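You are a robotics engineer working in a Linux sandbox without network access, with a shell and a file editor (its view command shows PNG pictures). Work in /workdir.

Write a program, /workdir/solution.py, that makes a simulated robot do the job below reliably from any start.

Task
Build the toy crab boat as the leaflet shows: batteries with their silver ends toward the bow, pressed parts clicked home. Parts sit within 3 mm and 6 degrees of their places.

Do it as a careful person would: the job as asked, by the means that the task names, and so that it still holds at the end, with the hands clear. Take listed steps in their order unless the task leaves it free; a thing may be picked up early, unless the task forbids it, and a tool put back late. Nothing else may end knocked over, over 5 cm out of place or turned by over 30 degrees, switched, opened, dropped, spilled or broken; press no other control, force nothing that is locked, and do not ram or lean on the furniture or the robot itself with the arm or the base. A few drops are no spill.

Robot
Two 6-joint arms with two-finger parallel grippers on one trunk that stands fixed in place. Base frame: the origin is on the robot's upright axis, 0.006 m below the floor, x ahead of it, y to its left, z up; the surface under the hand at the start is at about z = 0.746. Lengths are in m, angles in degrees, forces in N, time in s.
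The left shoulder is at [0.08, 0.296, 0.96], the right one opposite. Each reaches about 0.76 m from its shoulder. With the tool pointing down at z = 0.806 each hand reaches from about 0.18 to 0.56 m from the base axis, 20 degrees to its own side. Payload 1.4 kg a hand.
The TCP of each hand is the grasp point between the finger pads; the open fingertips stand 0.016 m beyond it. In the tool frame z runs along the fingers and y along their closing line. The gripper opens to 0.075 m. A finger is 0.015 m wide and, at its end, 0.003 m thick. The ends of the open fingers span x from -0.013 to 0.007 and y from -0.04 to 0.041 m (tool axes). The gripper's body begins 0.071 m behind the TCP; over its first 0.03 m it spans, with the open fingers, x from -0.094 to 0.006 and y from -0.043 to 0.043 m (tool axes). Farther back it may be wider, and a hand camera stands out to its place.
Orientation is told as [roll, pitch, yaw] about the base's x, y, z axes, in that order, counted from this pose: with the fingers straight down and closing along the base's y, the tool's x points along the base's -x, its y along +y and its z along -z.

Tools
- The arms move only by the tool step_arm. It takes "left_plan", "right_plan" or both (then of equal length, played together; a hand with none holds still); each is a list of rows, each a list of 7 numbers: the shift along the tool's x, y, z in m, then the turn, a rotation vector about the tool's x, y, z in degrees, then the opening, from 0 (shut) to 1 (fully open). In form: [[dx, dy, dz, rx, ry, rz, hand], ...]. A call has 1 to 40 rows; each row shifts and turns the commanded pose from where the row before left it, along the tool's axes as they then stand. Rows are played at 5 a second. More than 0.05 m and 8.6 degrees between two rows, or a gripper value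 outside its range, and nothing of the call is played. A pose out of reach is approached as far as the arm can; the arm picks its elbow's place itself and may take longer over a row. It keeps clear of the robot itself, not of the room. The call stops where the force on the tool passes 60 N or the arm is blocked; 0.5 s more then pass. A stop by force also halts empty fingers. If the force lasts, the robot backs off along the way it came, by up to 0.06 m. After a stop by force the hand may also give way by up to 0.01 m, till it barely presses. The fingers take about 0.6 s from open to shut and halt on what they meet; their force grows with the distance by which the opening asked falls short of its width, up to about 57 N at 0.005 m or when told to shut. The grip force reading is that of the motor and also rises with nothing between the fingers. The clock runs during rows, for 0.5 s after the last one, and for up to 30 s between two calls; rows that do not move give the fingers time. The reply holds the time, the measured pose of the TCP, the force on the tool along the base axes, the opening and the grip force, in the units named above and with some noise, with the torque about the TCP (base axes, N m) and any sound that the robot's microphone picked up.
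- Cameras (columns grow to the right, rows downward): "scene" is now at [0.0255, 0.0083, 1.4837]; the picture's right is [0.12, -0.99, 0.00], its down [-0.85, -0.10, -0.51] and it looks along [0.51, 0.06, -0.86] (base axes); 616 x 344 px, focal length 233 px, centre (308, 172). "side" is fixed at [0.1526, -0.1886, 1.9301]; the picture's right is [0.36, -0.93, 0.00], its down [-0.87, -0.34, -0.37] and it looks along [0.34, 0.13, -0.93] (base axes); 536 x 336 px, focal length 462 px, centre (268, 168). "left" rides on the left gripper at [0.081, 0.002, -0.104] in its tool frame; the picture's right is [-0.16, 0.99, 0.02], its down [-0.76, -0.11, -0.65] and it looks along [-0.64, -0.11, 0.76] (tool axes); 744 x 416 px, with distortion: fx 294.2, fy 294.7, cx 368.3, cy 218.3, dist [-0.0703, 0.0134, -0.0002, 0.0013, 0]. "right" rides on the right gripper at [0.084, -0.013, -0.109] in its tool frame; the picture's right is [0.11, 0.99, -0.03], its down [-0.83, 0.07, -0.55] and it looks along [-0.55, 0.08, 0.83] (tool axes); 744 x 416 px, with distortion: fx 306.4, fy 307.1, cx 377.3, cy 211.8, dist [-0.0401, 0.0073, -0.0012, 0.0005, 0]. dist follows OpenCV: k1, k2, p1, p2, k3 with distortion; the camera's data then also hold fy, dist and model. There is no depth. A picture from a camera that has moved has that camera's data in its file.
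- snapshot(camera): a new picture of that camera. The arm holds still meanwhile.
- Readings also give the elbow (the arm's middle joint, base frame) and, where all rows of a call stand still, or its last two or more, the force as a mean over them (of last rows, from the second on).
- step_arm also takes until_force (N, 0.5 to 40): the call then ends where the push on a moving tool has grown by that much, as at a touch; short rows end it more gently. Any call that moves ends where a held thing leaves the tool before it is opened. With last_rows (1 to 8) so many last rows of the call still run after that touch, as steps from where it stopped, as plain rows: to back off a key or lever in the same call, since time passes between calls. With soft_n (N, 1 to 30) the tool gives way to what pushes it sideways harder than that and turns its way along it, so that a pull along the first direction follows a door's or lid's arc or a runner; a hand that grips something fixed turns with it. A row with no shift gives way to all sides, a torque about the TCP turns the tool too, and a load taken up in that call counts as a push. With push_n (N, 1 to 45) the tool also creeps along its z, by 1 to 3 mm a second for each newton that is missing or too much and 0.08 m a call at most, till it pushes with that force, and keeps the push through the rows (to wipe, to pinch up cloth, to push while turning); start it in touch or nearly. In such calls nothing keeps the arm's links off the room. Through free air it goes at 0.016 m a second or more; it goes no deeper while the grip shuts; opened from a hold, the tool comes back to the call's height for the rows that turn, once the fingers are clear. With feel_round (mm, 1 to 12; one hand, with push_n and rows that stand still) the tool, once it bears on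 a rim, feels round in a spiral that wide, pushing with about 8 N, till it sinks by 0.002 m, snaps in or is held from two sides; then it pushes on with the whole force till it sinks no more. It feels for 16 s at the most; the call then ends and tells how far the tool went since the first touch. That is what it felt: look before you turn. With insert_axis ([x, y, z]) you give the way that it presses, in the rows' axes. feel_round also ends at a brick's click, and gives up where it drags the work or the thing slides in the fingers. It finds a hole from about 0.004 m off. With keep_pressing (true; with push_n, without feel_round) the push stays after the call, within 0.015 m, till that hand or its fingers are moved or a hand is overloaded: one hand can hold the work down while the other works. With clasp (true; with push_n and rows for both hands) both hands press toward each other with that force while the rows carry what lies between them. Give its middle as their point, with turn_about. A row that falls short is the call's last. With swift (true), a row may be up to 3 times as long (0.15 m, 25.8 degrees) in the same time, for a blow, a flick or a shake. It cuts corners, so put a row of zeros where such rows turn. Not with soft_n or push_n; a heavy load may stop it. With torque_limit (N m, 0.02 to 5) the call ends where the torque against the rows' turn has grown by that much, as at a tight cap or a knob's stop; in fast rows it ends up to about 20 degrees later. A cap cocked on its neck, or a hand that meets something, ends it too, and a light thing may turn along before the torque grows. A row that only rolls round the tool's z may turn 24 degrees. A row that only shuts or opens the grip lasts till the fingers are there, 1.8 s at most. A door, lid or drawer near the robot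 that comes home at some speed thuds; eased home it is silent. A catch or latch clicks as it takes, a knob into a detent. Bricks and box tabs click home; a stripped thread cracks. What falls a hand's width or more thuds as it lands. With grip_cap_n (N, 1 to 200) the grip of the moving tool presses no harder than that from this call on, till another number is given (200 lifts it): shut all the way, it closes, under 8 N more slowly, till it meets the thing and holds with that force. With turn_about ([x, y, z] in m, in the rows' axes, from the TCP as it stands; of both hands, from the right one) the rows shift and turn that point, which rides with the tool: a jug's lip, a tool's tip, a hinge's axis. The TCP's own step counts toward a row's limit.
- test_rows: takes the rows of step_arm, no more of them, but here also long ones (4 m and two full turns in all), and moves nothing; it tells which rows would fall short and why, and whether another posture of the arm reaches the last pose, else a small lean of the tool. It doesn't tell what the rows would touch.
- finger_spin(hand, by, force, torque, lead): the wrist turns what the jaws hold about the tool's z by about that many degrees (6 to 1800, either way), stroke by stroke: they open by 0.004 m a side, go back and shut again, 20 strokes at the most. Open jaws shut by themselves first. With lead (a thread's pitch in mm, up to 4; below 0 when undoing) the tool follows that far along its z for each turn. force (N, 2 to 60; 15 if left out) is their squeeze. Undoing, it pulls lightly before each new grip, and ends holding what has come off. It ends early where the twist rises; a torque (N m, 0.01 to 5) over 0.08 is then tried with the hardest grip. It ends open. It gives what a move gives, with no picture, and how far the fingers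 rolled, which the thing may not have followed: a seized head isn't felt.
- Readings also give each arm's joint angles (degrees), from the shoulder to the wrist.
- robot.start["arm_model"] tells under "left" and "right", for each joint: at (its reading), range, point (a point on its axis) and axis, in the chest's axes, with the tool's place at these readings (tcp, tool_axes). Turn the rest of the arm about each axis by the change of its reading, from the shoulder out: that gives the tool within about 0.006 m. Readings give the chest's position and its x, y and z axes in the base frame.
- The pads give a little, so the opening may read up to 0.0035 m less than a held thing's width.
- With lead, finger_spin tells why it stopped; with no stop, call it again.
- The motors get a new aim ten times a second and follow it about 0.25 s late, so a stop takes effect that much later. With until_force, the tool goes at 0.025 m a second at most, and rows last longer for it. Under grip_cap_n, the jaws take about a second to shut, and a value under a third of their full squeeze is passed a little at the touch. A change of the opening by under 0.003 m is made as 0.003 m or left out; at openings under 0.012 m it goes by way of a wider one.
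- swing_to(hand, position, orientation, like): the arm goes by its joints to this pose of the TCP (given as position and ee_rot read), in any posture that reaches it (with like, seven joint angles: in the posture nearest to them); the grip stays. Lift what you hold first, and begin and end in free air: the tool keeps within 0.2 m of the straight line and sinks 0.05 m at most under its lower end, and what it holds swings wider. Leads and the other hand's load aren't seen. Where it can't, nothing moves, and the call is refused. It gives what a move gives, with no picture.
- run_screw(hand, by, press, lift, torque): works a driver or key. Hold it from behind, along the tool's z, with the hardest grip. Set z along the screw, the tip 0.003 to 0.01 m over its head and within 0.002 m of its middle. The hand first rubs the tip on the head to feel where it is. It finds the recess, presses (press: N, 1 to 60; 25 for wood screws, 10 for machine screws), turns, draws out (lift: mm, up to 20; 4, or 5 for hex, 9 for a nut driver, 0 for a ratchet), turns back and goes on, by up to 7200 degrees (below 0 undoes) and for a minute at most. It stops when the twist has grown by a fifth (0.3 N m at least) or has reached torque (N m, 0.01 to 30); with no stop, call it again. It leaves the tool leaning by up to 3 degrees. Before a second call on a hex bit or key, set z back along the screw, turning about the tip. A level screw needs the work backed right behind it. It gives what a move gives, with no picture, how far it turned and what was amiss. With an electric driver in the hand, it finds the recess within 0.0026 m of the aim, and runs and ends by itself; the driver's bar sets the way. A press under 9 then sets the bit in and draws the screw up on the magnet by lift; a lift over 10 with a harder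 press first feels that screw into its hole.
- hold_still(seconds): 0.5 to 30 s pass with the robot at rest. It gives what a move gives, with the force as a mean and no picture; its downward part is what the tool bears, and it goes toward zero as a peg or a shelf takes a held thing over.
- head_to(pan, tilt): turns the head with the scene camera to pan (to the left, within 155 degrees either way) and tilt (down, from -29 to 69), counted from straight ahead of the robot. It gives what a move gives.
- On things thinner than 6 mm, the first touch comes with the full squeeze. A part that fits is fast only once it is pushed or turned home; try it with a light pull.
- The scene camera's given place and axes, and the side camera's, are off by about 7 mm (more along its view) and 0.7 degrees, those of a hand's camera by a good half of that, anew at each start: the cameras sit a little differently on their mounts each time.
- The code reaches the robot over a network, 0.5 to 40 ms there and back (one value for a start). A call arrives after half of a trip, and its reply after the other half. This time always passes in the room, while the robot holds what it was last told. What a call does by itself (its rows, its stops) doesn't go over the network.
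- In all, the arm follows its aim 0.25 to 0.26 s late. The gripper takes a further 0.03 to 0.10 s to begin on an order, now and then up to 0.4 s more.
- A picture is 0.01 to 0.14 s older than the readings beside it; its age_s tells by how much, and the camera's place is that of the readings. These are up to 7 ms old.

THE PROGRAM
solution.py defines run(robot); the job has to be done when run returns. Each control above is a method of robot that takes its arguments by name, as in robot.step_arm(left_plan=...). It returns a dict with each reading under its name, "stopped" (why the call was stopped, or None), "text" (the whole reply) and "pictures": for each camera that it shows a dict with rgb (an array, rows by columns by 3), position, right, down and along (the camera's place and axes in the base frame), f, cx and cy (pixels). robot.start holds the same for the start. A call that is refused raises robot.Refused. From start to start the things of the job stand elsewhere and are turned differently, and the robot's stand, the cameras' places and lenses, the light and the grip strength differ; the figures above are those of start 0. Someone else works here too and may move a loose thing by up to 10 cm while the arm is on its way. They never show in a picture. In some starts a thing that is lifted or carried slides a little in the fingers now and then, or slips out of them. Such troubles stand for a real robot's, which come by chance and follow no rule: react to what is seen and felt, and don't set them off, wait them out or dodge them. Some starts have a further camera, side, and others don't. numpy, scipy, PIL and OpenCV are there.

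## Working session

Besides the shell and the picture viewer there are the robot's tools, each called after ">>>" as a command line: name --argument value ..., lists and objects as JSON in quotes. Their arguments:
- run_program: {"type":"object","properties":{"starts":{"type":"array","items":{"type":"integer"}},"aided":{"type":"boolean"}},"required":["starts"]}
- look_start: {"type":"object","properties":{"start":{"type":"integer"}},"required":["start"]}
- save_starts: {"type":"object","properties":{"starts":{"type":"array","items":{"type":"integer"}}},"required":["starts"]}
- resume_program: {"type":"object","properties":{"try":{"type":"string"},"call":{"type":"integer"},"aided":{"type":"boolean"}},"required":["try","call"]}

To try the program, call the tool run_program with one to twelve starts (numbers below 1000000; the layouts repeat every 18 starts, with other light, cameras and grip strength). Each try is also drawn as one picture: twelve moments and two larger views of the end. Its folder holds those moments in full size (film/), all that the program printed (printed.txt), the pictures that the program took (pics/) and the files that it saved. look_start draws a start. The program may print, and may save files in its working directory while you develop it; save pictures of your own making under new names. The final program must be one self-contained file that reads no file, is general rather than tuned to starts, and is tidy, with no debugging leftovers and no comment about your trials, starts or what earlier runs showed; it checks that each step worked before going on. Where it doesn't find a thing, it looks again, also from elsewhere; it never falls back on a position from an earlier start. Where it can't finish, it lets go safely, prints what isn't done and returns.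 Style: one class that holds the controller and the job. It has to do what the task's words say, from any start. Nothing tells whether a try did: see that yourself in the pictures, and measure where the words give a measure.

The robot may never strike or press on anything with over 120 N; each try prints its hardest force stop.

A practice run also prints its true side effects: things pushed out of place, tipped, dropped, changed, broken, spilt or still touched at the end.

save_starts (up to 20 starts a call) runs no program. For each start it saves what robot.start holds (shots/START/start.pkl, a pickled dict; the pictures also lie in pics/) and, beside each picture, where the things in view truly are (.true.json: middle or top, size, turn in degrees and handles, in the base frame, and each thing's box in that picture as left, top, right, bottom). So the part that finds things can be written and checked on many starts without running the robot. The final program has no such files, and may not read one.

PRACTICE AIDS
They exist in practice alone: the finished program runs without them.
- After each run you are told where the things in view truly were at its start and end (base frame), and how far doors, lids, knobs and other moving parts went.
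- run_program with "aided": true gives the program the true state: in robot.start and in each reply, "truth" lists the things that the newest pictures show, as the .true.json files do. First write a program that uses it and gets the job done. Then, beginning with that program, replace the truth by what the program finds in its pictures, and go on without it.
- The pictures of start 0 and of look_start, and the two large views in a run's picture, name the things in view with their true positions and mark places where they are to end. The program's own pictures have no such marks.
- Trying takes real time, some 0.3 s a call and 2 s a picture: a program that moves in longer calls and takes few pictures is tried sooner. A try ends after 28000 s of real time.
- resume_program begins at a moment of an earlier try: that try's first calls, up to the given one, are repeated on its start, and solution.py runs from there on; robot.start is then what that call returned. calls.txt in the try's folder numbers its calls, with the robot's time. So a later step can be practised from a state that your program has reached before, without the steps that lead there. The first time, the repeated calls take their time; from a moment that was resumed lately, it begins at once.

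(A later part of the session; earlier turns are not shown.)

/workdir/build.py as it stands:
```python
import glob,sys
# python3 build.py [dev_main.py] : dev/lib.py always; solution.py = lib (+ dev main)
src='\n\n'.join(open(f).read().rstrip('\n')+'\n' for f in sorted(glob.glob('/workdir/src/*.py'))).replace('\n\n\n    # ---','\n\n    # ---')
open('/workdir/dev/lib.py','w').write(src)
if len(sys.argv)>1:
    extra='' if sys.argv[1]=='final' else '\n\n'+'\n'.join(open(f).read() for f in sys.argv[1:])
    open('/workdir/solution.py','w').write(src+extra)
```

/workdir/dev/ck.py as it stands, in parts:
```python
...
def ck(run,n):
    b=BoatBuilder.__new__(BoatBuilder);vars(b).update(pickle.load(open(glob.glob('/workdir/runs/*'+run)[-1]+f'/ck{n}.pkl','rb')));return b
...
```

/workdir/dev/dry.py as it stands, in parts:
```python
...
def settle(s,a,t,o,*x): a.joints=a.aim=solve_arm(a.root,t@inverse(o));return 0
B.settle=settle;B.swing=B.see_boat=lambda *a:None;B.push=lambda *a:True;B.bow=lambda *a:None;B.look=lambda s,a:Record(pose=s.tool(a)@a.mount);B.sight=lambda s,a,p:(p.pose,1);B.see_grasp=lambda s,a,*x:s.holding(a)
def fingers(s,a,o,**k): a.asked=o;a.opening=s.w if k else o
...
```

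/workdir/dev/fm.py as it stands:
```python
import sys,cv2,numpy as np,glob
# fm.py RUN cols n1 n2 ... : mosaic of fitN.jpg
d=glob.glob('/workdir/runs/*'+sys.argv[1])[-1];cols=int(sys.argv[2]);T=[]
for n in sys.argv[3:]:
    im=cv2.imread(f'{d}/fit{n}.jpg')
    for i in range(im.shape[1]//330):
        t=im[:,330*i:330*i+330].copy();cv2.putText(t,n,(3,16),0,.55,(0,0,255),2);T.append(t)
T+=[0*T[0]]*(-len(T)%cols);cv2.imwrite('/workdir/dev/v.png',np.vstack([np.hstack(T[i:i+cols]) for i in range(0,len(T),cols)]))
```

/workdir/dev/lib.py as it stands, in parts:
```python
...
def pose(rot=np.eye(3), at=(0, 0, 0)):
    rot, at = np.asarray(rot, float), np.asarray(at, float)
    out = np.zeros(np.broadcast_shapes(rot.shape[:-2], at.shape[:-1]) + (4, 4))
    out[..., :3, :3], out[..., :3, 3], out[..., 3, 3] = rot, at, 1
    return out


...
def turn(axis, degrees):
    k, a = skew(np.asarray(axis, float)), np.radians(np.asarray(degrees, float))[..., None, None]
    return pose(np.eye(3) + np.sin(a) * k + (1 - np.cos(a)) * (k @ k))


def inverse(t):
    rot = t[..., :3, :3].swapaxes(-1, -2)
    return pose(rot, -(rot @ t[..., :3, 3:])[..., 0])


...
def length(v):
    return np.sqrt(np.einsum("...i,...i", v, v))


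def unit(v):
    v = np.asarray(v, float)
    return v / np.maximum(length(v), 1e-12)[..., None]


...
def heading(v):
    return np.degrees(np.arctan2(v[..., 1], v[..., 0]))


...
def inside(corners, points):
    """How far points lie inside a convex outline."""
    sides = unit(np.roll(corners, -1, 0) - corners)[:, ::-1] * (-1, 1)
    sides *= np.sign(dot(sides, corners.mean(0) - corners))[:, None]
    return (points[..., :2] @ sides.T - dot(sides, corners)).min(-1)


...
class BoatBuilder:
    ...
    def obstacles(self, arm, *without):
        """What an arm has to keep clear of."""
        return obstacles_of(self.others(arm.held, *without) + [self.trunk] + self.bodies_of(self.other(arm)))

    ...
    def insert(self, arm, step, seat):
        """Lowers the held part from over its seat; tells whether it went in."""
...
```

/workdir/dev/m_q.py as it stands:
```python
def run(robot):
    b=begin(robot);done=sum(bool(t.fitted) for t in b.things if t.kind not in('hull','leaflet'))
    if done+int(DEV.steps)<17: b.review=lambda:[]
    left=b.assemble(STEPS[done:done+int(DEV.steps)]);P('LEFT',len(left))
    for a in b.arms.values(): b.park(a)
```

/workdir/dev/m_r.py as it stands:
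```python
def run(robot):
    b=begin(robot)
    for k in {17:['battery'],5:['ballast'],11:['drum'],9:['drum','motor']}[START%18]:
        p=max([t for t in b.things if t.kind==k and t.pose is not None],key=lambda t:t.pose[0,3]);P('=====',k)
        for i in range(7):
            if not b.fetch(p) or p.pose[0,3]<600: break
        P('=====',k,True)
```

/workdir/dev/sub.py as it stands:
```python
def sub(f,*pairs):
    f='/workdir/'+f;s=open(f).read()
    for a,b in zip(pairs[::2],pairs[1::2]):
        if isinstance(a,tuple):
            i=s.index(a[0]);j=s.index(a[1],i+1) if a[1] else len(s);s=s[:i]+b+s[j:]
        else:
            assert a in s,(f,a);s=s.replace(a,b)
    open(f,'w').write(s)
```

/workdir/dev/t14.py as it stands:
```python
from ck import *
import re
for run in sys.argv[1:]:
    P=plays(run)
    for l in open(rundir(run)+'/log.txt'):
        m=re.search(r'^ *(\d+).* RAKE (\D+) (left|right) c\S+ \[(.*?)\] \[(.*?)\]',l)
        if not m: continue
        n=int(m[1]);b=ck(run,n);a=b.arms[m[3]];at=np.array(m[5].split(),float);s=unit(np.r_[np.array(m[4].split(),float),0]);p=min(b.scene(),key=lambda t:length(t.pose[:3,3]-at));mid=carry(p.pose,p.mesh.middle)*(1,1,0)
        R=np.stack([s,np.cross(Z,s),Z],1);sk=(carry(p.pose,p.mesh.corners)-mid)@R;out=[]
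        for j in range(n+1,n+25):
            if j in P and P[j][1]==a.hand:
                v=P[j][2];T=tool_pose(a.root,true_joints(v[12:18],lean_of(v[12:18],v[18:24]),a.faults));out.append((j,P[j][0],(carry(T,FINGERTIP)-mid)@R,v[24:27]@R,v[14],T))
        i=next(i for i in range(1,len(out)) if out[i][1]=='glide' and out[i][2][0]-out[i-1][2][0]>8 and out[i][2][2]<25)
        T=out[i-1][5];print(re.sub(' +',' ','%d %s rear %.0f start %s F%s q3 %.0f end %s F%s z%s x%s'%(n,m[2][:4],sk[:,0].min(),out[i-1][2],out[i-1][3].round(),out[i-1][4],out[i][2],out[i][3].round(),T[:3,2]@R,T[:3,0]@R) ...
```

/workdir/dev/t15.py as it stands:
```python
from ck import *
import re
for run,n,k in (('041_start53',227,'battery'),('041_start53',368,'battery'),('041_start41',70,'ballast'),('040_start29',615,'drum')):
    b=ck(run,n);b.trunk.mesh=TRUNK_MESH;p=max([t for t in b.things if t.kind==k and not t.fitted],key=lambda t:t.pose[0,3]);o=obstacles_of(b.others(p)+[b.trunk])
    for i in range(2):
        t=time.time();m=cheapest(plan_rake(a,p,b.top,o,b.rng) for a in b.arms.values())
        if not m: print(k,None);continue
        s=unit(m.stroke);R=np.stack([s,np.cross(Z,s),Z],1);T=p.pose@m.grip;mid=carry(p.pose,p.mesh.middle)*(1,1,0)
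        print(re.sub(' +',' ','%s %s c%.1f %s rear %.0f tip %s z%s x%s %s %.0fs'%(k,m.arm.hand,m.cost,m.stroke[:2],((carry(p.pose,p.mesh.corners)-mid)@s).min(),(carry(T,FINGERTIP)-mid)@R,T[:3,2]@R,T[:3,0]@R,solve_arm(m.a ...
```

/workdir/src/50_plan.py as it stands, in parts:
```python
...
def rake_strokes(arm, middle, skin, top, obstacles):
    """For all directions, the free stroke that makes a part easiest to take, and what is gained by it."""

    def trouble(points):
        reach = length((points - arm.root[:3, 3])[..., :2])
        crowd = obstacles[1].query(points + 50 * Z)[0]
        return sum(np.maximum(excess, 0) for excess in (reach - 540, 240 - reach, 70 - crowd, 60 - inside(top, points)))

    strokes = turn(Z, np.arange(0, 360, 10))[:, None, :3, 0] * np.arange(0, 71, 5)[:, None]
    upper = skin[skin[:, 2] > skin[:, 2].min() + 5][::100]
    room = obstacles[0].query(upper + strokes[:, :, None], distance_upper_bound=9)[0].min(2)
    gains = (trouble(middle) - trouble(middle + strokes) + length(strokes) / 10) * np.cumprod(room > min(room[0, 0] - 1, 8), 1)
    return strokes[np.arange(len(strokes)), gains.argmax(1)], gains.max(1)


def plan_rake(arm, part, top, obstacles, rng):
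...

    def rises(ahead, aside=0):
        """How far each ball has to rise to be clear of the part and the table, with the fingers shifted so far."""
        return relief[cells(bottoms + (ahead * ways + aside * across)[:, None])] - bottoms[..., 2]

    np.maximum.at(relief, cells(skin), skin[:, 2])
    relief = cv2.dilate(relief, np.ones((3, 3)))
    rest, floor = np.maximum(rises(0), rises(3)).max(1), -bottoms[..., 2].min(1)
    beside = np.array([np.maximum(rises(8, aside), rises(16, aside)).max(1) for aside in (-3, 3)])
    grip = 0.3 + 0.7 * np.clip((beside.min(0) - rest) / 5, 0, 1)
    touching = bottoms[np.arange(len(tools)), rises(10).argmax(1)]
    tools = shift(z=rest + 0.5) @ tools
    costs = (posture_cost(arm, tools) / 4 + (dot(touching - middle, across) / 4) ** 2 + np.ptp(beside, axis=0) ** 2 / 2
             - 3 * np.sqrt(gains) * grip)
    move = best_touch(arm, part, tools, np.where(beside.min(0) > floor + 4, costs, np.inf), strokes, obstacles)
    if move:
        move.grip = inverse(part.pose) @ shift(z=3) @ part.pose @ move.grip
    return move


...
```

>>> run_program --starts '[17,5,11]' --aided true

```text
start 17: the program ran to its end; ended at 504 s after 141 calls; force stops 0; side effects: none; picture: runs/042_start17/film.png
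truly, at the start (base frame, m): ballast bar middle [0.344, 0.305, 0.744], turned 72.0 degrees; toy creel middle [0.386, 0.221, 0.749], turned 130.0 degrees; toy creel middle [0.532, 0.28, 0.749], turned -47.0 degrees; fish hatch middle [0.504, 0.205, 0.746], turned -144.0 degrees; winch drum middle [0.694, 0.152, 0.747], turned 177.0 degrees; wheelhouse middle [0.678, -0.246, 0.758], turned 76.0 degrees; smoke stack middle [0.309, -0.137, 0.754], turned -141.0 degrees; boat mast middle [0.51, 0.24, 0.743], turned -130.0 degrees; life ring middle [0.528, -0.266, 0.741], turned -119.0 degrees; boat rudder middle [0.59, 0.312, 0.741], turned 101.0 degrees; battery middle [0.46, 0.399, 0.743], turned 62.0 degrees; battery middle [0.683, 0.037, 0.743], turned 113.0 degrees; boat motor middle [0.424, 0.313, 0.745], turned -66.0 degrees; boat deck middle [0.409, -0.083, 0.748], turned -92.0 degrees; cabin roof middle [0.46, -0.402, 0.748], turned -118.0 degrees; red side light middle [0.403, -0.316, 0.743], turned 42.0 degrees
truly, at the end (base frame, m): ballast bar middle [0.344, 0.305, 0.744], turned 72.0 degrees; toy creel middle [0.386, 0.221, 0.749], turned 130.0 degrees; toy creel middle [0.532, 0.28, 0.749], turned -47.0 degrees; fish hatch middle [0.497, 0.214, 0.746], turned -143.0 degrees; winch drum middle [0.711, 0.065, 0.747], turned 37.0 degrees; wheelhouse middle [0.678, -0.246, 0.758], turned 76.0 degrees; smoke stack middle [0.309, -0.137, 0.754], turned -141.0 degrees; boat mast middle [0.51, 0.24, 0.743], turned -130.0 degrees; life ring middle [0.528, -0.266, 0.741], turned -119.0 degrees; boat rudder middle [0.59, 0.312, 0.741], turned 101.0 degrees; battery middle [0.46, 0.399, 0.743], turned 62.0 degrees; battery middle [0.644, 0.072, 0.743],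 turned 91.0 degrees; boat motor middle [0.424, 0.313, 0.745], turned -66.0 degrees; boat deck middle [0.409, -0.083, 0.748], turned -92.0 degrees; cabin roof middle [0.46, -0.402, 0.748], turned -118.0 degrees; green side light middle [0.586, -0.461, 0.743], turned -145.0 degrees

start 5: the program ran to its end; ended at 253 s after 85 calls; force stops 0; side effects: none; picture: runs/042_start5/film.png
truly, at the start (base frame, m): ballast bar middle [0.662, -0.022, 0.743], turned -72.0 degrees; toy creel middle [0.334, 0.213, 0.748], turned 180.0 degrees; toy creel middle [0.717, 0.404, 0.748], turned 33.0 degrees; fish hatch middle [0.348, 0.335, 0.745], turned -9.0 degrees; winch drum middle [0.664, 0.076, 0.746], turned 86.0 degrees; wheelhouse middle [0.705, -0.238, 0.757], turned 174.0 degrees; smoke stack middle [0.459, -0.207, 0.753], turned -3.0 degrees; boat mast middle [0.399, 0.121, 0.805], turned -114.0 degrees; life ring middle [0.407, -0.427, 0.739], turned 153.0 degrees; boat rudder middle [0.423, 0.252, 0.757], turned -12.0 degrees; battery middle [0.706, 0.303, 0.742], turned -178.0 degrees; battery middle [0.705, 0.238, 0.742], turned 45.0 degrees; boat motor middle [0.479, 0.17, 0.744], turned -82.0 degrees; boat deck middle [0.361, -0.121, 0.747], turned -89.0 degrees; cabin roof middle [0.462, -0.606, 0.746], turned 141.0 degrees; red side light middle [0.505, -0.426, 0.741], turned -130.0 degrees
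truly, at the end (base frame, m): ballast bar middle [0.458, -0.49, 0.743], turned -112.0 degrees; toy creel middle [0.334, 0.213, 0.748], turned 180.0 degrees; toy creel middle [0.717, 0.404, 0.748], turned 33.0 degrees; fish hatch middle [0.348, 0.335, 0.745], turned -9.0 degrees; winch drum middle [0.664, 0.076, 0.746], turned 86.0 degrees; wheelhouse middle [0.706, -0.245, 0.757], turned 176.0 degrees; smoke stack middle [0.459, -0.207, 0.753], turned -3.0 degrees; boat mast middle [0.399, 0.121, 0.805], turned -114.0 degrees; life ring middle [0.407, -0.427, 0.739], turned 153.0 degrees; boat rudder middle [0.423, 0.252, 0.757], turned -12.0 degrees; battery middle [0.706, 0.303, 0.742], turned -178.0 degrees; battery middle [0.705, 0.238, 0.742], turned 45.0 degrees; boat motor middle [0.479, 0.17, 0.744], turned -82.0 degrees; boat deck middle [0.361, -0.121, 0.747], turned -89.0 degrees; cabin roof middle [0.462, -0.606, 0.746], turned 141.0 degrees; red side light middle [0.505, -0.426, 0.741], turned -130.0 degrees

start 11: the program ran to its end; ended at 259 s after 79 calls; force stops 0; side effects: none; picture: runs/042_start11/film.png
truly, at the start (base frame, m): ballast bar middle [0.447, -0.079, 0.752], turned -120.0 degrees; toy creel middle [0.606, -0.711, 0.757], turned 161.0 degrees; toy creel middle [0.615, 0.183, 0.757], turned -12.0 degrees; fish hatch middle [0.404, 0.028, 0.754], turned -40.0 degrees; winch drum middle [0.771, 0.061, 0.755], turned 23.0 degrees; wheelhouse middle [0.456, 0.211, 0.765], turned 102.0 degrees; smoke stack middle [0.222, -0.521, 0.761], turned -68.0 degrees; boat mast middle [0.668, -0.06, 0.808], turned -75.0 degrees; life ring middle [0.257, -0.668, 0.749], turned -117.0 degrees; boat rudder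 middle [0.52, 0.082, 0.765], turned 83.0 degrees; battery middle [0.462, -0.019, 0.751], turned 160.0 degrees; battery middle [0.735, -0.128, 0.751], turned -103.0 degrees; boat motor middle [0.346, 0.098, 0.753], turned -168.0 degrees; boat deck middle [0.296, -0.298, 0.756], turned -108.0 degrees; cabin roof middle [0.528, -0.432, 0.756], turned 110.0 degrees; red side light middle [0.26, -0.524, 0.751], turned 85.0 degrees
truly, at the end (base frame, m): ballast bar middle [0.447, -0.079, 0.752], turned -120.0 degrees; toy creel middle [0.606, -0.711, 0.757], turned 161.0 degrees; toy creel middle [0.611, 0.184, 0.757], turned -13.0 degrees; fish hatch middle [0.404, 0.028, 0.754], turned -40.0 degrees; winch drum middle [0.507, -0.094, 0.755], turned 108.0 degrees; wheelhouse middle [0.456, 0.211, 0.765], turned 102.0 degrees; smoke stack middle [0.222, -0.521, 0.761], turned -68.0 degrees; boat mast middle [0.668, -0.06, 0.808], turned -75.0 degrees; life ring middle [0.257, -0.668, 0.749], turned -117.0 degrees; boat rudder middle [0.52, 0.082, 0.765], turned 83.0 degrees; battery middle [0.462, -0.019, 0.751], turned 160.0 degrees; battery middle [0.735, -0.128, 0.751], turned -103.0 degrees; boat motor middle [0.346, 0.098, 0.753], turned -168.0 degrees; boat deck middle [0.296, -0.298, 0.756], turned -108.0 degrees; cabin roof middle [0.528, -0.432, 0.756], turned 110.0 degrees; red side light middle [0.26, -0.524, 0.751], turned 85.0 degrees
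```

```bash
cd /workdir/dev && for s in 17 5 11; do ./lg 042_start$s | grep -v "refit\|settle\|search 14" | cut -c1-130; done; python3 t14.py 042_start17 042_start5 042_start11
```

```text
2 ===== battery
2 RAKE battery left c1 [-22 61] [676.7 22.2 7.1] up[0 -0 1] hd113
22 search 50 3 0.80
28 locate True [690.8 29.1 7.1] up[0 0 1] hd100
28 RAKE battery left c-0 [-5 30] [690.8 29.1 7.1] up[0 0 1] hd100
47 locate True [687.5 30.6 7.4] up[0 0 1] hd93
47 RAKE battery left c-0 [-39 46] [687.5 30.6 7.4] up[0 0 1] hd93
64 locate True [655.8 37.8 7.3] up[0 -0 1] hd101
64 RAKE battery left c0 [9 49] [655.8 37.8 7.3] up[0 -0 1] hd101
82 locate True [665.2 42.6 7.7] up[0 -0 1] hd88
82 RAKE battery left c-2 [0 45] [665.2 42.6 7.7] up[0 -0 1] hd88
101 search 50 3 0.70
107 locate True [694.1 41.1 7.2] up[0 0 1] hd88
107 RAKE battery left c-9 [-35 61] [694.1 41.1 7.2] up[0 0 1] hd88
110 noappr
116 locate True [694.2 41.5 7.5] up[0 -0 1] hd87
116 RAKE battery left c-6 [-48 27] [694.2 41.5 7.5] up[0 -0 1] hd87
141 locate True [638.8 58.2 7.4] up[0 0 1] hd90
141 ===== battery True
2 ===== ballast
2 RAKE ballast right c-1 [-0 -70] [660.5 -42.2 0.1] up[-0 -0 1] hd107
27 search 50 3 0.76
33 locate True [660.7 -42.5 -0.5] up[0 -0 1] hd-74
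33 RAKE ballast right c-1 [-0 -70] [660.7 -42.5 -0.5] up[0 -0 1] hd-74
55 locate True [661.8 -109.6 0.1] up[-0 0 1] hd106
55 pick ballast [661.8 -109.6 0.1] up[-0 0 1] hd106 right c15 w59 S op75 tilt 37>37 to[442.7 -505.6 0.5]
67 picked True op 57.8 30.9
85 locate True [443.3 -504.5 0.3] up[0 0 1] hd66
85 ===== ballast True
2 ===== drum
2 RAKE drum left c-11 [-66 24] [763.1 49.4 10.1] up[-0 0 1] hd-158
24 locate True [719.1 42.3 10.6] up[0 0 1] hd119
24 RAKE drum left c-21 [-54 45] [719.1 42.3 10.6] up[0 0 1] hd119
43 locate True [695.6 71.7 10.9] up[-0 -0 1] hd-51
43 pick drum [695.6 71.7 10.9] up[-0 -0 1] hd-51 left c7 w43 S op71 tilt 50>50 to[494.3 -104.4 10.3]
53 picked True op 42.2 33.5
73 search 50 3 0.39
79 locate True [496.3 -102.5 10] up[0.3 0 0.9] hd107
79 ===== drum True
2 batt rear -25 start [17.8 -4.5 23.1] F[3. 7. 2.] q3 37 end [87.3 0.8 5.8] F[-3. -6. -2.] z[-0.9 -0.2 -0.5] x[ 0.1 0.9 -0.5]
28 batt rear -25 start [20.8 -1.2 19.5] F[2. 3. 0.] q3 49 end [54.8 6.4 2.2] F[-4. -5. -1.] z[-0.5 -0.5 -0.7] x[-0.8 0.7 0. ]
47 batt rear -24 start [ -3.9 -13.4 15.3] F[2. 2. 1.] q3 48 end [59.6 -9.1 2.8] F[-3. -2. -1.] z[-0.7 -0.2 -0.6] x[-0.4 0.9 0.2]
64 batt rear -26 start [17. 2.5 21.9] F[1. 2. 2.] q3 50 end [68.7 10.3 4. ] F[-3. 7. 3.] z[-0.6 -0.6 -0.5] x[-0.5 0.8 -0.3]
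82 batt rear -25 start [13.4 -4.7 22.9] F[1. 7. 1.] q3 50 end [60.2 3.4 5.5] F[-2. -5. -1.] z[-0.7 -0.5 -0.5] x[-0.3 0.8 -0.5]Traceback (most recent call last):
  File "/workdir/dev/t14.py", line 13, in <module>
    i=next(i for i in range(1,len(out)) if out[i][1]=='glide' and out[i][2][0]-out[i-1][2][0]>8 and out[i][2][2]<25)
StopIteration
```

```bash
cd /workdir && cat > /tmp/e1.py <<'EOF'
import sys;sys.path.insert(0,'/workdir/dev')
from sub import sub
sub('src/50_plan.py',
('        reach = length((points - arm.root[:3, 3])[..., :2])','    strokes = turn(Z'),
'''        outward = (points - arm.root[:3, 3]) * (1, 1, 0)
        reach, crowd = length(outward), [70 - 100 * obstacles[1].query(points + far * (Z - unit(outward)))[0] / far
                                         for far in (20, 45, 70, 95)]
        return sum(np.maximum(excess, 0) for excess in (reach - 540, 240 - reach, 60 - inside(top, points), *crowd))

''',
'for aside in (-3, 3)])','for aside in (-4, 0, 4)])',
'np.ptp(beside, axis=0) ** 2 / 2\n','5 * np.ptp(beside, axis=0) * (1 - grip)\n')
sub('dev/m_r.py','range(7)','range(14)')
EOF
python3 /tmp/e1.py && python3 build.py dev/m_base.py dev/m_r.py && cd dev && python3 t15.py
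```

```text
battery left c1.1 [ 0. 65.] rear -26 tip [ 4.7 2.1 19.8] z[-0.7 -0.5 -0.5] x[-0.6 0.8 0.1] [-12. 88. 34. 11. -35. 68.] 5s
battery left c1.2 [-12.2 68.9] rear -26 tip [ 8.6 -1.1 19.7] z[-0.7 -0.4 -0.6] x[-0.5 0.9 0. ] [-14. 87. 30. 19. -28. 65.] 5s
battery left c8.2 [ 0. 70.] rear -26 tip [16.9 3.5 19.6] z[-0.7 -0.4 -0.6] x[-0.5 0.9 -0. ] [-12. 85. 35. 20. -35. 57.] 6s
battery left c9.4 [-7.5 13. ] rear -26 tip [16.2 -6.5 20.6] z[-0.9 0.1 -0.4] x[ 0.2 1. -0.1] [-10. 91. 31. 10. -47. 48.] 6s
ballast right c-0.9 [ -0. -65.] rear -31 tip [21.1 6.2 23.5] z[-0.6 0.5 -0.6] x[-0.4 -0.9 -0.3] [ 11. 81. 40. 17. 33. -38.] 9s
ballast right c-1.1 [ -0. -65.] rear -31 tip [19.2 5. 23.6] z[-0.6 0.4 -0.6] x[-0.3 -0.9 -0.3] [ 11. 83. 35. 21. 34. -34.] 9s
drum left c-12.4 [-68.9 -12.2] rear -14 tip [-15.4 -13.1 21.1] z[-0.9 0.2 -0.5] x[ 0.3 1. -0. ] [-17. 92. 28. -1. 10. 94.] 3s
drum left c-8.8 [-68.9 12.2] rear -18 tip [ -9.2 -16.5 22.5] z[-0.9 0.1 -0.4] x[ 0.1 1. -0. ] [-15. 92. 32. -9. -1. 87.] 3s
```

```bash
cd /workdir && python3 build.py dev/m_base.py dev/m_q.py && cd dev && sed -i 's/B.see_grasp=lambda s,a,\*x:s.holding(a)/B.see_grasp=lambda s,a,*x:s.holding(a);B.force_lead=lambda *a:0/' dry.py && timeout 560 python3 dry.py 9 2>&1 | tail -5 | cut -c1-700
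```

```text
9 |moto:mast.l5S RAKE(moto l c-17 t66 [-61.  35.]) l6S l14 |batt:l20 l16 |rudd:l28 l9 |G:|drum:l12S l15 |red :r14 l23 |gree:r24 t263
```

>>> run_program --starts '[71,45,49]' --aided true

```text
start 71: the program ran to its end; ended at 2751 s after 1617 calls; force stops 0; side effects: none; picture: runs/043_start71/film.png
truly, at the start (base frame, m): ballast bar middle [0.344, 0.305, 0.744], turned 72.0 degrees; toy creel middle [0.386, 0.221, 0.749], turned 130.0 degrees; toy creel middle [0.531, 0.279, 0.749], turned -47.0 degrees; fish hatch middle [0.504, 0.205, 0.746], turned -144.0 degrees; winch drum middle [0.694, 0.152, 0.747], turned 177.0 degrees; wheelhouse middle [0.678, -0.246, 0.758], turned 76.0 degrees; smoke stack middle [0.309, -0.137, 0.754], turned -141.0 degrees; boat mast middle [0.531, 0.25, 0.743], turned 92.0 degrees; life ring middle [0.528, -0.266, 0.741], turned -119.0 degrees; boat rudder middle [0.592, 0.307, 0.741], turned 81.0 degrees; battery middle [0.46, 0.399, 0.743], turned 62.0 degrees; battery middle [0.683, 0.037, 0.743], turned 113.0 degrees; boat motor middle [0.424, 0.313, 0.745], turned -66.0 degrees; boat deck middle [0.409, -0.083, 0.748], turned -92.0 degrees; cabin roof middle [0.46, -0.402, 0.748], turned -118.0 degrees; red side light middle [0.403, -0.316, 0.743], turned 42.0 degrees
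truly, at the end (base frame, m): ballast bar middle [0.566, -0.14, 0.771], turned 90.0 degrees; toy creel middle [0.347, 0.257, 0.749], turned 78.0 degrees; toy creel middle [0.565, 0.061, 0.826], turned -90.0 degrees; fish hatch middle [0.565, -0.024, 0.824], turned 91.0 degrees; winch drum middle [0.565, -0.067, 0.829], turned 90.0 degrees; wheelhouse middle [0.566, -0.128, 0.835], turned -90.0 degrees; smoke stack middle [0.565, -0.111, 0.88], turned 135.0 degrees; boat mast middle [0.566, -0.177, 0.882], turned 89.0 degrees; life ring middle [0.566, -0.209, 0.818], turned 90.0 degrees; boat rudder middle [0.565, 0.132, 0.781], turned -90.0 degrees; battery middle [0.566, -0.012, 0.775], turned -90.0 degrees; battery middle [0.566, -0.074, 0.775], turned -90.0 degrees; boat motor middle [0.565, 0.053, 0.772], turned -90.0 degrees; boat deck middle [0.566, -0.08, 0.821], turned -90.0 degrees; cabin roof middle [0.566, -0.128, 0.862], turned -90.0 degrees; red side light middle [0.585, -0.148, 0.871], turned 68.0 degrees

start 45: the program ran to its end; ended at 3518 s after 2170 calls; force stops 0; side effects: none; picture: runs/043_start45/film.png
truly, at the start (base frame, m): ballast bar middle [0.413, 0.297, 0.756], turned 87.0 degrees; toy creel middle [0.351, 0.238, 0.761], turned 150.0 degrees; toy creel middle [0.378, 0.457, 0.761], turned -57.0 degrees; fish hatch middle [0.476, 0.332, 0.758], turned 126.0 degrees; winch drum middle [0.75, 0.405, 0.759], turned -154.0 degrees; wheelhouse middle [0.489, -0.36, 0.769], turned -23.0 degrees; smoke stack middle [0.402, -0.277, 0.766], turned -1.0 degrees; boat mast middle [0.704, 0.185, 0.816], turned 18.0 degrees; life ring middle [0.427, -0.09, 0.753], turned 8.0 degrees; boat rudder middle [0.525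, 0.243, 0.753], turned -71.0 degrees; battery middle [0.703, 0.322, 0.755], turned -73.0 degrees; battery middle [0.315, 0.335, 0.755], turned -21.0 degrees; boat motor middle [0.763, 0.16, 0.757], turned -111.0 degrees; boat deck middle [0.342, -0.014, 0.76], turned -94.0 degrees; cabin roof middle [0.624, -0.42, 0.76], turned -37.0 degrees; red side light middle [0.502, -0.432, 0.754], turned -86.0 degrees
truly, at the end (base frame, m): ballast bar middle [0.367, 0.359, 0.756], turned -71.0 degrees; toy creel middle [0.381, 0.298, 0.761], turned 140.0 degrees; toy creel middle [0.378, 0.457, 0.761], turned -57.0 degrees; fish hatch middle [0.476, 0.332, 0.758], turned 126.0 degrees; winch drum middle [0.75, 0.405, 0.759], turned -154.0 degrees; wheelhouse middle [0.489, -0.36, 0.769], turned -23.0 degrees; smoke stack middle [0.402, -0.277, 0.766], turned -1.0 degrees; boat mast middle [0.512, 0.393, 0.816], turned 107.0 degrees; life ring middle [0.427, -0.09, 0.753], turned 8.0 degrees; boat rudder middle [0.282, -0.443, 0.766], turned 46.0 degrees; battery middle [0.528, 0.008, 0.786], turned 85.0 degrees; battery middle [0.524, -0.054, 0.786], turned 86.0 degrees; boat motor middle [0.419, -0.458, 0.757], turned 27.0 degrees; boat deck middle [0.529, 0.041, 0.837], turned 85.0 degrees; cabin roof middle [0.624, -0.42, 0.76], turned -37.0 degrees; red side light middle [0.502, -0.432, 0.754], turned -86.0 degrees

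start 49: the program ran to its end; ended at 2778 s after 1718 calls; force stops 0; side effects: none; picture: runs/043_start49/film.png
truly, at the start (base frame, m): ballast bar middle [0.427, 0.179, 0.742], turned -19.0 degrees; toy creel middle [0.613, 0.237, 0.747], turned -147.0 degrees; toy creel middle [0.372, 0.303, 0.747], turned -166.0 degrees; fish hatch middle [0.442, 0.117, 0.744], turned 175.0 degrees; winch drum middle [0.335, 0.106, 0.745], turned -71.0 degrees; wheelhouse middle [0.494, -0.487, 0.755], turned -116.0 degrees; smoke stack middle [0.56, -0.391, 0.751], turned 159.0 degrees; boat mast middle [0.478, 0.413, 0.798], turned -39.0 degrees; life ring middle [0.717, -0.45, 0.739], turned 173.0 degrees; boat rudder middle [0.546, 0.11, 0.755], turned 62.0 degrees; battery middle [0.671, 0.027, 0.741], turned -14.0 degrees; battery middle [0.659, 0.177, 0.741], turned -150.0 degrees; boat motor middle [0.559, 0.4, 0.743], turned -114.0 degrees; boat deck middle [0.372, -0.145, 0.746], turned -86.0 degrees; cabin roof middle [0.688, -0.318, 0.746], turned 50.0 degrees; red side light middle [0.29, -0.244, 0.741], turned 154.0 degrees
truly, at the end (base frame, m): ballast bar middle [0.551, -0.208, 0.767], turned -82.0 degrees; toy creel middle [0.526, -0.024, 0.818], turned 98.0 degrees; toy creel middle [0.531, -0.062, 0.818], turned 98.0 degrees; fish hatch middle [0.537, -0.102, 0.816], turned 97.0 degrees; winch drum middle [0.542, -0.141, 0.821], turned -82.0 degrees; wheelhouse middle [0.55, -0.197, 0.826], turned -82.0 degrees; smoke stack middle [0.547, -0.181, 0.868], turned 167.0 degrees; boat mast middle [0.555, -0.242, 0.869], turned -83.0 degrees; life ring middle [0.559, -0.271, 0.811], turned 180.0 degrees; boat rudder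 middle [0.518, 0.041, 0.776], turned -82.0 degrees; battery middle [0.543, -0.147, 0.77], turned -82.0 degrees; battery middle [0.535, -0.09, 0.77], turned -82.0 degrees; boat motor middle [0.527, -0.031, 0.768], turned -82.0 degrees; boat deck middle [0.544, -0.153, 0.813], turned -82.0 degrees; cabin roof middle [0.55, -0.197, 0.851], turned -82.0 degrees; red side light middle [0.569, -0.213, 0.86], turned 60.0 degrees
```

```bash
cd /workdir && dev/sm 043 | sed 's/ m\[0 0 0 0 0 0.\]//' | cut -c1-560
```

```text
## 043_start45
 70:explored True 1.029 []
70 ballast: <70L c12 w24> 85:slid True 28 [2.1 0.9] x x x x x x x x x x x x x x x x x x x x s14 s50 s14 s140 s14 s120 s14 454:SKIPPED 
454 motor: locT <460L c5 w7> locT s14 locT 489:RAKE motor left c-18 [-66 24.] [762.1 153.8 0.5] up[0 -0 1.] s14 locT <512L c5 w44> s14 locT <546R c14 w24> in PF[18] m[1.4 0.3 1.1 -0.9 -2.3 0.1] 585:tamp PF[47] m[0.8 -0.1 -0 -0.3 -0.8 -0.5] 604:tamp PF[47] m[0.4 0.2 -0.2 0.2 -0.5 -0.4] 626:tamp PF[47] m[0.4 -0.4 -0.2 -0.1 0.5 0.2] <646R c15 w24> x in PF[18] m[1.7 0.1 0 0.2 -0.7 -0.9] 700:tamp PF[47] m[1.8 -0.2 0.7 -0.6 0.1 -0] 720:tamp PF[47] m[1.8 0.6 0.3 0.1 -0.8 0.1] 740:tamp PF[47] m[1.9 -0.4 0.1 -0 -0.3 -0.2] <760R c16 w24> in PF[18] m[-0.6 0.1 -0.2 
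926 battery: <926L c12 w14> <945L c17 w14> 948:noappr nopick s14 locT <954L c17 w14> in !snap PT[3] 
1000 battery: <1000L c20 w50> <1029L c14 w14> in !snap PT[7] 
1086 rudder: <1086L c18 w24> <1103L c16 w24> <1121L c20 w44> <1138R c27 w44> <1168R c9 w4> 1195:boat [-4.4 3 0] locT <1361R c10 w4> 1503:boat [2.3 -5.7 0.5] 1552:SKIPPED 
1552 gather: <1552R c14 w24> 
1574 deck: <1574L c9 w48> <1594R c11 w48> 1613:boat [0 0 0.] 1622:boat [0 0 0.] 1634:boat [0 0 0.] 1646:boat [0 0 0.] x x x x x 1778:boat [0 0 0.] 1790:boat [0 0 0.] 1803:boat [0 0 0.] in PF[42] 1846:boat [14.1 -5 0.1] m[-1 -2.6 3.1 -5.3 0.4 1.2] <1846L c10 w51> 1873:boat [-14.4 1.8 0.1] 1877:boat [-10.5 0.6 -0] x x x x x 2001:boat [27.1 -1.8 -0.2] x x x x x 2135:boat [7.8 0.1 0.1] in PF[42] 2168:SKIPPED FAILED
 2168:LEFT 12 end 2168 3512 3506
## 043_start49
 70:explored True 0.959 []
70 ballast: <70R c15 w51> x in m[-0.1 -0.2 0.4 0.1 -0.4 -0] 
122 motor: <122L c11 w23> <146R c17 w23> x x x x in !snap PT[18] 
243 battery: <243L c24 w13> <273R c14 w13> 278:noappr nopick s14 locT <287R c14 w13> in PF[18] m[-0.5 1.7 3.8 0.4 -0.6 1] 337:tamp !snap PT[25] 
354 battery: <354L c27 w13> <381R c14 w13> in !snap PT[12] 
423 rudder: <423L c13 w13> <446L c10 w3> x x x PF[3] x PF[3] x 569:boat [1.8 4.2 -0.1] PF[3] in m[0.2 0 -0.4 0.4 -0.6 -0.6] 
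599 gather: <599R c9 w33> s14 locT 
635 deck: <635R c10 w45> x in PF[42] 722:boat [0 0 0.] m[0.1 1.6 4.9 -2.9 -0.7 -0.6] <722R c10 w47> 725:noappr nopick 731:boat [-1.4 -4.1 -0] locT <731R c12 w47> in !snap PT[12] 
775 creel: <775L c16 w37> x x x x x x x x x x x x x x x x x in m[0.2 -0.3 -0.4 0.1 -0.4 -0.2] 
1060 creel: <1060L c14 w37> x x x x x x x x PF[3] in m[0.1 0.1 -0 -0.1 0.3 -0.2] 
1162 drum: <1162R c11 w17> x x in m[0.2 -0.2 0.2 0.3 0.1 -0.2] 
1232 hatch: <1232R c13 w11> PF[3] in m[-0 0.1 0.3 -0.4 0.4 -0.8] 
1291 ring: <1291R c14 w34> in m[0.2 -0.6 -0.4 0.2 0.1 -0.4] 
1328 mast: <1328L c9 w7> <1348R c10 w6> in m[0.2 0.2 0.4 -0.2 -0.2 -0.6] 
1381 wheelhouse: <1381R c10 w48> in m[-0.3 -0.4 -0 -0.5 0.2 -0.5] 
1424 roof: <1424R c14 w11> <1455R c12 w11> in PF[18] m[-0.1 -0.1 1.5 -0.1 -0.1 0.7] 1504:tamp !snap PT[33] 
1520 red light: <1520R c26 w12> in !snap PT[7] 
1568 green light: <1568R c24 w16> locT <1606L c26 w12> x in !snap PT[7] 
1659 stack: <1659R c9 w21> in m[0.4 -0.3 0.6 0.1 0.3 0.4] 
 m[1.1 -0.1 -0.3 0.1 -2.1 0.1]
1708 rudder: 
 m[0.5 0.4 0.3 -0.2 -0.4 -0.7]
1716 mast: 
 1716:LEFT 0 end 1716 2770 2783
## 043_start71
 70:explored True 1.038 []
70 ballast: <70L c9 w56> <89R c12 w56> in m[-0.2 0.1 0.4 -0.6 0.6 0.3] 
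124 motor: <124L c23 w24> in PF[18] 170:boat [3.8 0.6 -0.1] m[0.7 0.3 1.1 0 0.5 0.4] 170:tamp !snap PT[25] 188:boat [-2.7 3.1 -0] 
188 battery: <188L c19 w14> in !snap PT[12] 
222 battery: 222:RAKE battery left c3 [-12 69.] [677.3 21.5 7.2] up[0 -0 1.]  s14 locT <241L c7 w14> s14 locT <267R c17 w14> in !snap PT[12] 
349 rudder: <349L c28 w44> <379L c12 w4> PF[3] in m[0.1 0.2 -0.5 0.2 -0.4 0.3] 
415 gather: <415L c19 w54> 
441 deck: <441R c11 w51> 460:boat [4.3 0.2 0.1] in !snap PT[42] 
494 creel: <494L c8 w40> <513R c17 w40> x x x x PF[3] in m[2.1 0 0.2 0.3 -10.2 0.1] <602L c23 w40> x x x x x x x x x x 782:boat [5 -0.7 0.2] PF[3] in m[-2.2 -0.2 0.1 0.2 10.3 -0.1] <827L c23 w40> x x x PF[3] in m[-1.9 0.2 0.2 0.2 9.9 0.2] <928L c23 w40> in m[-2.1 -0.2 0.3 0.2 9.9 -0.1] <971L c23 w40> 998:NOFIT 1013:SKIPPED 
1013 creel: <1013L c21 w40> x x in m[0.4 -0 0.1 -0.2 -0 -0.2] 
1066 drum: <1066R c11 w18> in m[0.1 0.4 0.7 -0.3 0 0.3] 
1107 hatch: <1107L c9 w12> <1126R c12 w12> in m[-0.1 -0.2 0.4 -0.2 -0 0.8] 
1172 ring: <1172R c14 w36> in m[0.6 0.4 0.3 0.1 -0 0.3] 
1214 mast: <1214L c19 w7> <1244R c11 w7> in m[0.2 0 0.5 0 -0.3 0.3] 
1282 wheelhouse: <1282R c7 w59> s14 locT <1310R c11 w3> x PF[3] in m[-0.2 -0.1 -0.1 -0.2 0.2 0.5] 
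1374 roof: <1374R c11 w12> in PF[18] m[0.2 0.1 2.6 0.2 -0.1 0.1] 1415:tamp !snap PT[33] 
1429 red light: <1429R c24 w13> in !snap PT[7] 
1480 green light: <1480R c24 w13> 1502:NOWATCH in !snap PT[18] 
1527 stack: <1527R c10 w22> x PF[3] in m[0.1 0.5 0.6 0.7 0.3 0.5] 
 m[-0.1 0.1 0.1 0.3 -1.4 -5.3]
1585 rudder: 1585:swivel m[-0.3 0.1 -0.1 0.4 -0.8 0.6] 
 m[-0 0.5 0.6 0.2 -0 -1.1]
1615 mast: 
 1615:LEFT 0 end 1615 2740 2753
```

```bash
cd /workdir/dev && ./l1 043_start45 70 200 | cut -c1-130 | head -24; python3 - <<'EOF'
from ck import *
b=ck('043_start45',70);c=ck('040_start27',70)
for x in (b,c):
    print(x.scale,[(t.kind,(inverse(x.trunk.pose)@t.pose)[:3,3],round(heading(t.pose[:3,0]),1)) for t in x.things if t.kind in('hull','deck','ballast','ring')],x.trunk.pose[2]*[1e3,1e3,1,1])
    for a in x.arms.values(): print(a.faults[0],a.faults[3]*[1,1,1,57,57,57],a.faults[4]*[1,1,1,57,57,57])
EOF
python3 fm.py 043_start45 2 85 585 1195 1613
```

```text
70 explored True 1.029 []
70 ===== ballast
70 pick ballast [413.6 296.6 0.7] up[-0 0 1] hd87 left c12 w24 op40 tilt 5>5 to[531.9 75.4 28.6]
73 refit [36] [114] mv [0.8 -0.5 0.5] 1.2 c
78 picked True op 24.4 33.1
85 refit [26 47] [203 521] mv [-0.5 0.4 -1.8] 0.7 c [-0.3 -0.2 0.3] [0.4 -0.1 0.4] [-0.4 -0.2 0.6]
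85 slid True 28 [2.1 0.9]
90 refit [29 46] [194 509] mv [-0 0.5 -2] 1.1 c [-0.2 -0.2 0.2] [0.3 -0.1 0.4] [-0.2 0 0.4]
93 inserted False [0.4 -1.6 7 -0.1 -0.1 0.3] entry 5.1
98 inserted False [1.1 -1 7.1 -0.1 0.1 -0.6] entry 5.1
109 settle 10 3.2
111 inserted False [-0.1 -1.2 7 -0.8 0.9 0.1] entry 5.1
118 inserted False [-1.3 -0 6.2 -0.8 1.5 0.2] entry 5.1
129 settle 10 2.6
131 inserted False [-0.4 -1.7 6.7 -1.9 1.6 0.3] entry 5.1
134 refit [33 46] [190 500] mv [-0.1 0.1 -2.1] 0.8 c [-0.4 -0.2 0.2] [0.5 -0.1 0.2] [-0.4 -0 0.3]
144 settle 9 1.5
146 inserted False [-0.6 -0.5 7.2 -0.6 0.5 0.6] entry 5.1
157 settle 10 2.6
159 inserted False [-0.9 0.3 6.8 -1.7 1.1 1.1] entry 5.1
170 settle 10 2.1
172 inserted False [-2.8 -1.5 6.9 -3.4 1.9 0.4] entry 5.1
183 settle 10 4.4
185 inserted False [-1.3 -0.4 7 -4.5 1.8 0.3] entry 5.1
1.0286462395412221 [('hull', array([528.2,  15.8, 742.4]), np.float64(86.6)), ('deck', array([343.4, -14.9, 744.4]), np.float64(-93.9)), ('ballast', array([413.6, 296.6, 744.5]), np.float64(87.2)), ('ring', array([428.4, -90.6, 743.3]), np.float64(8.2))] [  16.2   -0.5    1.  -750.3]
[-0.2  0.4 -0.8 -0.3  0.7  0.9] [-1.7  2.6  7.8  0.2  0.1  0.2] [ 0.  -0.2 -0.3 -0.   0.2 -0. ]
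[ 0.3  0.4 -0.2 -0.9 -1.1  0.1] [-1.8  0.4 -1.7  0.3 -0.1  0.1] [ 0.1  0.2  0.2  0.1 -0.2  0. ]
1.0279221642868748 [('hull', array([523.6, -58.4, 742.1]), np.float64(-93.4)), ('deck', array([343.2, -14.8, 744.1]), np.float64(-93.9)), ('ballast', array([413.3, 296.6, 743.7]), np.float64(87.3)), ('ring', array([428.1, -90.6, 743.3]), np.float64(8.0))] [  15.2    0.6    1.  -749.3]
[-0.2  0.3 -0.6 -0.5  0.7  1.1] [-2.8  4.8  6.8  0.3 -0.5 -0.2] [ 0.  -0.3 -0.2 -0.   0.2 -0. ]
[ 0.3  0.3 -0.1 -1.  -1.1  0.4] [-3.3 -0.2 -6.3 -0.2 -0.3  0.1] [ 0.   0.3  0.2  0.  -0.2  0. ]
```

```bash
cd /workdir && sed -n '/^def view_ranks/,$p' src/45_find.py | sed -n '1,175p'; grep -n '"hull' src/35_shapes.py
```

```text
def view_ranks(views, points, bodies, count):
    """For each view and point, whether it is among the nearest so many views that show the point."""
    far = np.array([np.where(in_sight(view, points, bodies, 8), length(points - view.pose[:3, 3]), np.inf)
                    for view in views])
    return (far.argsort(0).argsort(0) < count) & np.isfinite(far)


def nearest_views(views, point, bodies, count):
    return [view for view, good in zip(views, view_ranks(views, point[None], bodies, count)[:, 0]) if good]


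def rough_score(views, chosen, mesh, poses, count):
    """How much of the pictures a shape explains by its colours and creases, for groups of poses and their views."""
    points, faces = surface_points(mesh, count)
    a, b = mesh.corners[mesh.edges[mesh.marked].T]
    run = np.cumsum(length(b - a))
    spacing = 2 * run[-1] / count
    steps = np.arange(spacing / 2, run[-1] * (15 < mesh.radius < 90), spacing)
    edge = np.searchsorted(run, steps)
    along = unit(b - a)[edge]
    points = np.float32(np.vstack([points, b[edge] - (run[edge] - steps)[:, None] * along]))
    beside = mesh.normals[mesh.beside[mesh.marked][edge].T]
    score = np.zeros(poses.shape[:2])
    for view, groups in zip(views, chosen):
        for group in np.array_split(np.flatnonzero(groups), groups.sum() * poses.shape[1] * count // 60000 + 1):
            into = np.float32(inverse(view.pose) @ poses[group])
            local, eye = carry(into, points), -(unit(into[..., None, :3, 3]) @ into[..., :3, :3])[..., 0, :]
            colours = paint_votes(view, local[..., :count, :], mesh.paints[faces])
            edges = edge_votes(view, local[..., count:, :], along @ into[..., :3, :3].swapaxes(-1, -2))
            score[group] += dot(np.maximum(eye @ mesh.normals[faces].T, 0), colours) * mesh.areas.sum() / count
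            score[group] += dot(np.maximum(eye @ beside[0].T, eye @ beside[1].T) > 0, edges) * spacing * min(mesh.radius - 8, 25)
    return score / np.maximum(chosen.sum(0), 1)[:, None]


def painted_spots(views, chosen, mesh, spots, most):
    """The indices of the spots round which the pictures show most of a shape's colours."""
    votes = np.zeros(len(spots))
    for view, good in zip(views, chosen):
        local = carry(inverse(view.pose), spots[good] + 6 * Z)
        votes[good] += paint_votes(view, local[:, None], np.unique(mesh.paints)).max(1)
        votes[good] += length(view.grain[pixel_cells(view, local)] / 30)
    votes = np.r_[np.maximum(votes / np.maximum(chosen.sum(0), 1), 0) ** 2, 0]
    return np.argsort(-votes[cKDTree(spots).query(spots, 21, distance_upper_bound=10)[1]].sum(1))[:most]


def likely_poses(views, thing, spots, bodies, rests, rng, count, lean):
    """The poses over the spots in which the thing's colours best match the pictures, and their scores."""
    mesh, big, long = thing.mesh, thing.kind in BIG, thing.mesh.radius > 55
    chosen = view_ranks(views, spots + 10 * Z, bodies, 8 if long else 4)
    if not big:
        kept = painted_spots(views, chosen, mesh, spots, 100 * count)
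        spots, chosen = spots[kept], chosen[:, kept]
    yaws, same = turn(Z, np.arange(0, 360, 10 if long else 18)), lookalikes(thing, 30)
    poses = pose(at=spots)[:, None] @ pairs(yaws, rests)
    score = rough_score(views, chosen, mesh, poses, 120 if long else 50)
    starts = []
    for _ in range(2 * count):
        spot, way = np.unravel_index(score.argmax(), score.shape)
        starts.append((spot, way))
        rivals = sum(length(spots[other] - spots[spot]) < min(1.5 * mesh.radius, 70) for other, lying in starts
                     if lying % len(rests) == way % len(rests))
        alike = apart(poses[0, :, None], poses[0, way] @ same)[1].min(1) < 40
        alike[way % len(rests)::len(rests)] |= rivals > 4
        score[np.ix_(length(spots - spots[spot]) < min(1.5 * mesh.radius, 60), alike)] = -np.inf
    poses, chosen = poses[tuple(np.transpose(starts))], chosen[:, [spot for spot, _ in starts]]
    for size in (1, 1, 0.6, 0.4, 0.25):
        steps = rng.normal(size=(40, 6)) * size * [3 + 4 * big, 3 + 4 * big, lean / 4, *np.radians([lean, lean, 10 - 6 * long])]
        steps[0] = 0
        middles = pose(at=carry(poses, mesh.middle))
        tries = middles[:, None] @ nudge(steps) @ (inverse(middles) @ poses)[:, None]
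        score = rough_score(views, chosen, mesh, tries, 500 if long else 250)
        poses, score = tries[np.arange(len(tries)), score.argmax(1)], score.max(1)
    order = []
    for number in np.argsort(-score):
        far, turned = apart(poses[order, None] @ same @ shift(*mesh.middle), poses[number] @ shift(*mesh.middle))
        if len(order) < count and not ((far < 2 + 6 * big) & (turned < 18)).any():
            order.append(number)
    return poses[order], score[order]


def copies(views):
    return [Record(**vars(view)) for view in views]


def levelled(thing, place):
    """The pose nearest to a given one in which a thing lies as it would on a level top."""
    ups = (thing.rests[:, 2, :3] @ lookalikes(thing, 2)[:, :3, :3]).reshape(-1, 3) @ place[:3, :3].T
    middle = pose(at=carry(place, thing.mesh.middle))
    place = middle @ pose(Rotation.align_vectors([Z], [ups[ups[:, 2].argmax()]])[0].as_matrix()) @ inverse(middle) @ place
    lowest = carry(place, thing.mesh.corners)[:, 2].min()
    return shift(z=-lowest * (lowest < 3)) @ place


def fitted(views, thing, place, scene, lean=0, stretch=1e-6):
    """A rough pose of a thing, fitted to the edges in the nearest pictures; it leans only if that fits clearly better."""
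    big, trial = thing.kind in BIG, Record(mesh=thing.mesh, pose=place)
    near = copies(nearest_views(views, carry(place, thing.mesh.middle) + 3 * Z, scene, 10 if big else 6))
    raised = carry(place, thing.mesh.corners)[:, 2].min() > 2 and not big
    spread = upright_spread(place, 10 if big else 4, 3 if raised or lean or big else 1.2, max(lean, 1), 15)
    fit = fit_edges(near, scene + [trial, TABLE], [trial], [([trial], spread)] + camera_movers(near),
                    (20, 12, 6, 3) if big else (6, 3), stretch, lights=LIGHTS[:4 if raised else 1])
    score = fit.scores[0] * all(apart(body.pose, trial.pose)[0] > 10 for body in scene if body.kind == thing.kind)
    flat = lean and fitted(views, thing, levelled(thing, trial.pose), scene)
    return flat if flat and flat.score > score - 0.06 else Record(pose=trial.pose, score=score, grown=fit.grown)


def best_mimic(views, thing, found, scene, lean):
    """Of the poses in which a thing has much the same outline, the one that fits best."""
    return max([found] + [fitted(views, thing, place, scene, lean) for place in found.pose @ thing.mimics],
               key=lambda one: one.score)


def find_thing(views, thing, spots, scene, rests, rng, count=8, lean=0, stretch=1e-6):
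    """The best of a thing's likely poses, or None if none fits the pictures' edges."""
    big, best, merit = thing.kind in BIG, None, 0
    for place, rough in zip(*likely_poses(views, thing, spots, scene, rests, rng, count, lean)) if len(spots) else ():
        if rough <= 0 or merit > (0.5 if big else 0.72) * rough ** 0.2:
            break
        fit = fitted(views, thing, place, scene, lean, stretch)
        if fit.score * rough ** 0.2 > merit:
            best, merit = fit, fit.score * rough ** 0.2
    for swing in ((180, 0) if big else (0, 90, 180, 90, 15, -15)) if best else ():
        middle = pose(at=carry(best.pose, thing.mesh.middle))
        if big or best.score < 0.62:
            fit = fitted(views, thing, middle @ turn(Z, swing) @ inverse(middle) @ best.pose, scene, lean, stretch)
            best = max(best, fit, key=lambda one: one.score)
    best = best and best_mimic(views, thing, best, scene, lean)
    return best if best and best.score > 0.33 else None


def open_spots(views, top, scene, low, high, step):
    """Places on the table or the rack where the pictures show something that isn't known yet."""
    points = grid(low, high, step)
    flat = points.reshape(-1, 3)
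    heights, owners = ground_under(flat, scene)
    on_rack = np.array([body.kind == "rack" for body in scene] + [False])[owners]
    usable = ((heights < 10) & ~np.array([body.kind == "deck" for body in scene] + [False])[owners] | on_rack)
    usable &= inside(top, flat) > 0
    flat[:, 2] = np.where(on_rack, np.minimum(heights, 7), heights)
    covered = np.zeros(len(flat), bool)
    covered[usable] = bare_share(views, flat[usable] + 4 * Z, scene, -0.23) < 0.4
    covered = ndimage.binary_dilation(covered.reshape(points.shape[:2])).ravel()
    return flat[covered & usable]
160:    "hull on slipway": design(hull_shape() + slipway_shape()),
161:    "hull": design(hull_shape()),
186:                   sure=place is not None, fitted=kind == "hull", clicked=False, grips=None, moves=0)
```

>>> save_starts --starts '[45,49,71,53,41,28]'

```text
shots/45: start.pkl, pics/000_scene.true.json, pics/000_right.true.json, pics/000_left.true.json, pics/000_side.true.json
shots/49: start.pkl, pics/000_scene.true.json, pics/000_right.true.json, pics/000_left.true.json, pics/000_side.true.json
shots/71: start.pkl, pics/000_scene.true.json, pics/000_right.true.json, pics/000_left.true.json, pics/000_side.true.json
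shots/53: start.pkl, pics/000_scene.true.json, pics/000_right.true.json, pics/000_left.true.json, pics/000_side.true.json
shots/41: start.pkl, pics/000_scene.true.json, pics/000_right.true.json, pics/000_left.true.json, pics/000_side.true.json
shots/28: start.pkl, pics/000_scene.true.json, pics/000_right.true.json, pics/000_left.true.json, pics/000_side.true.json
```

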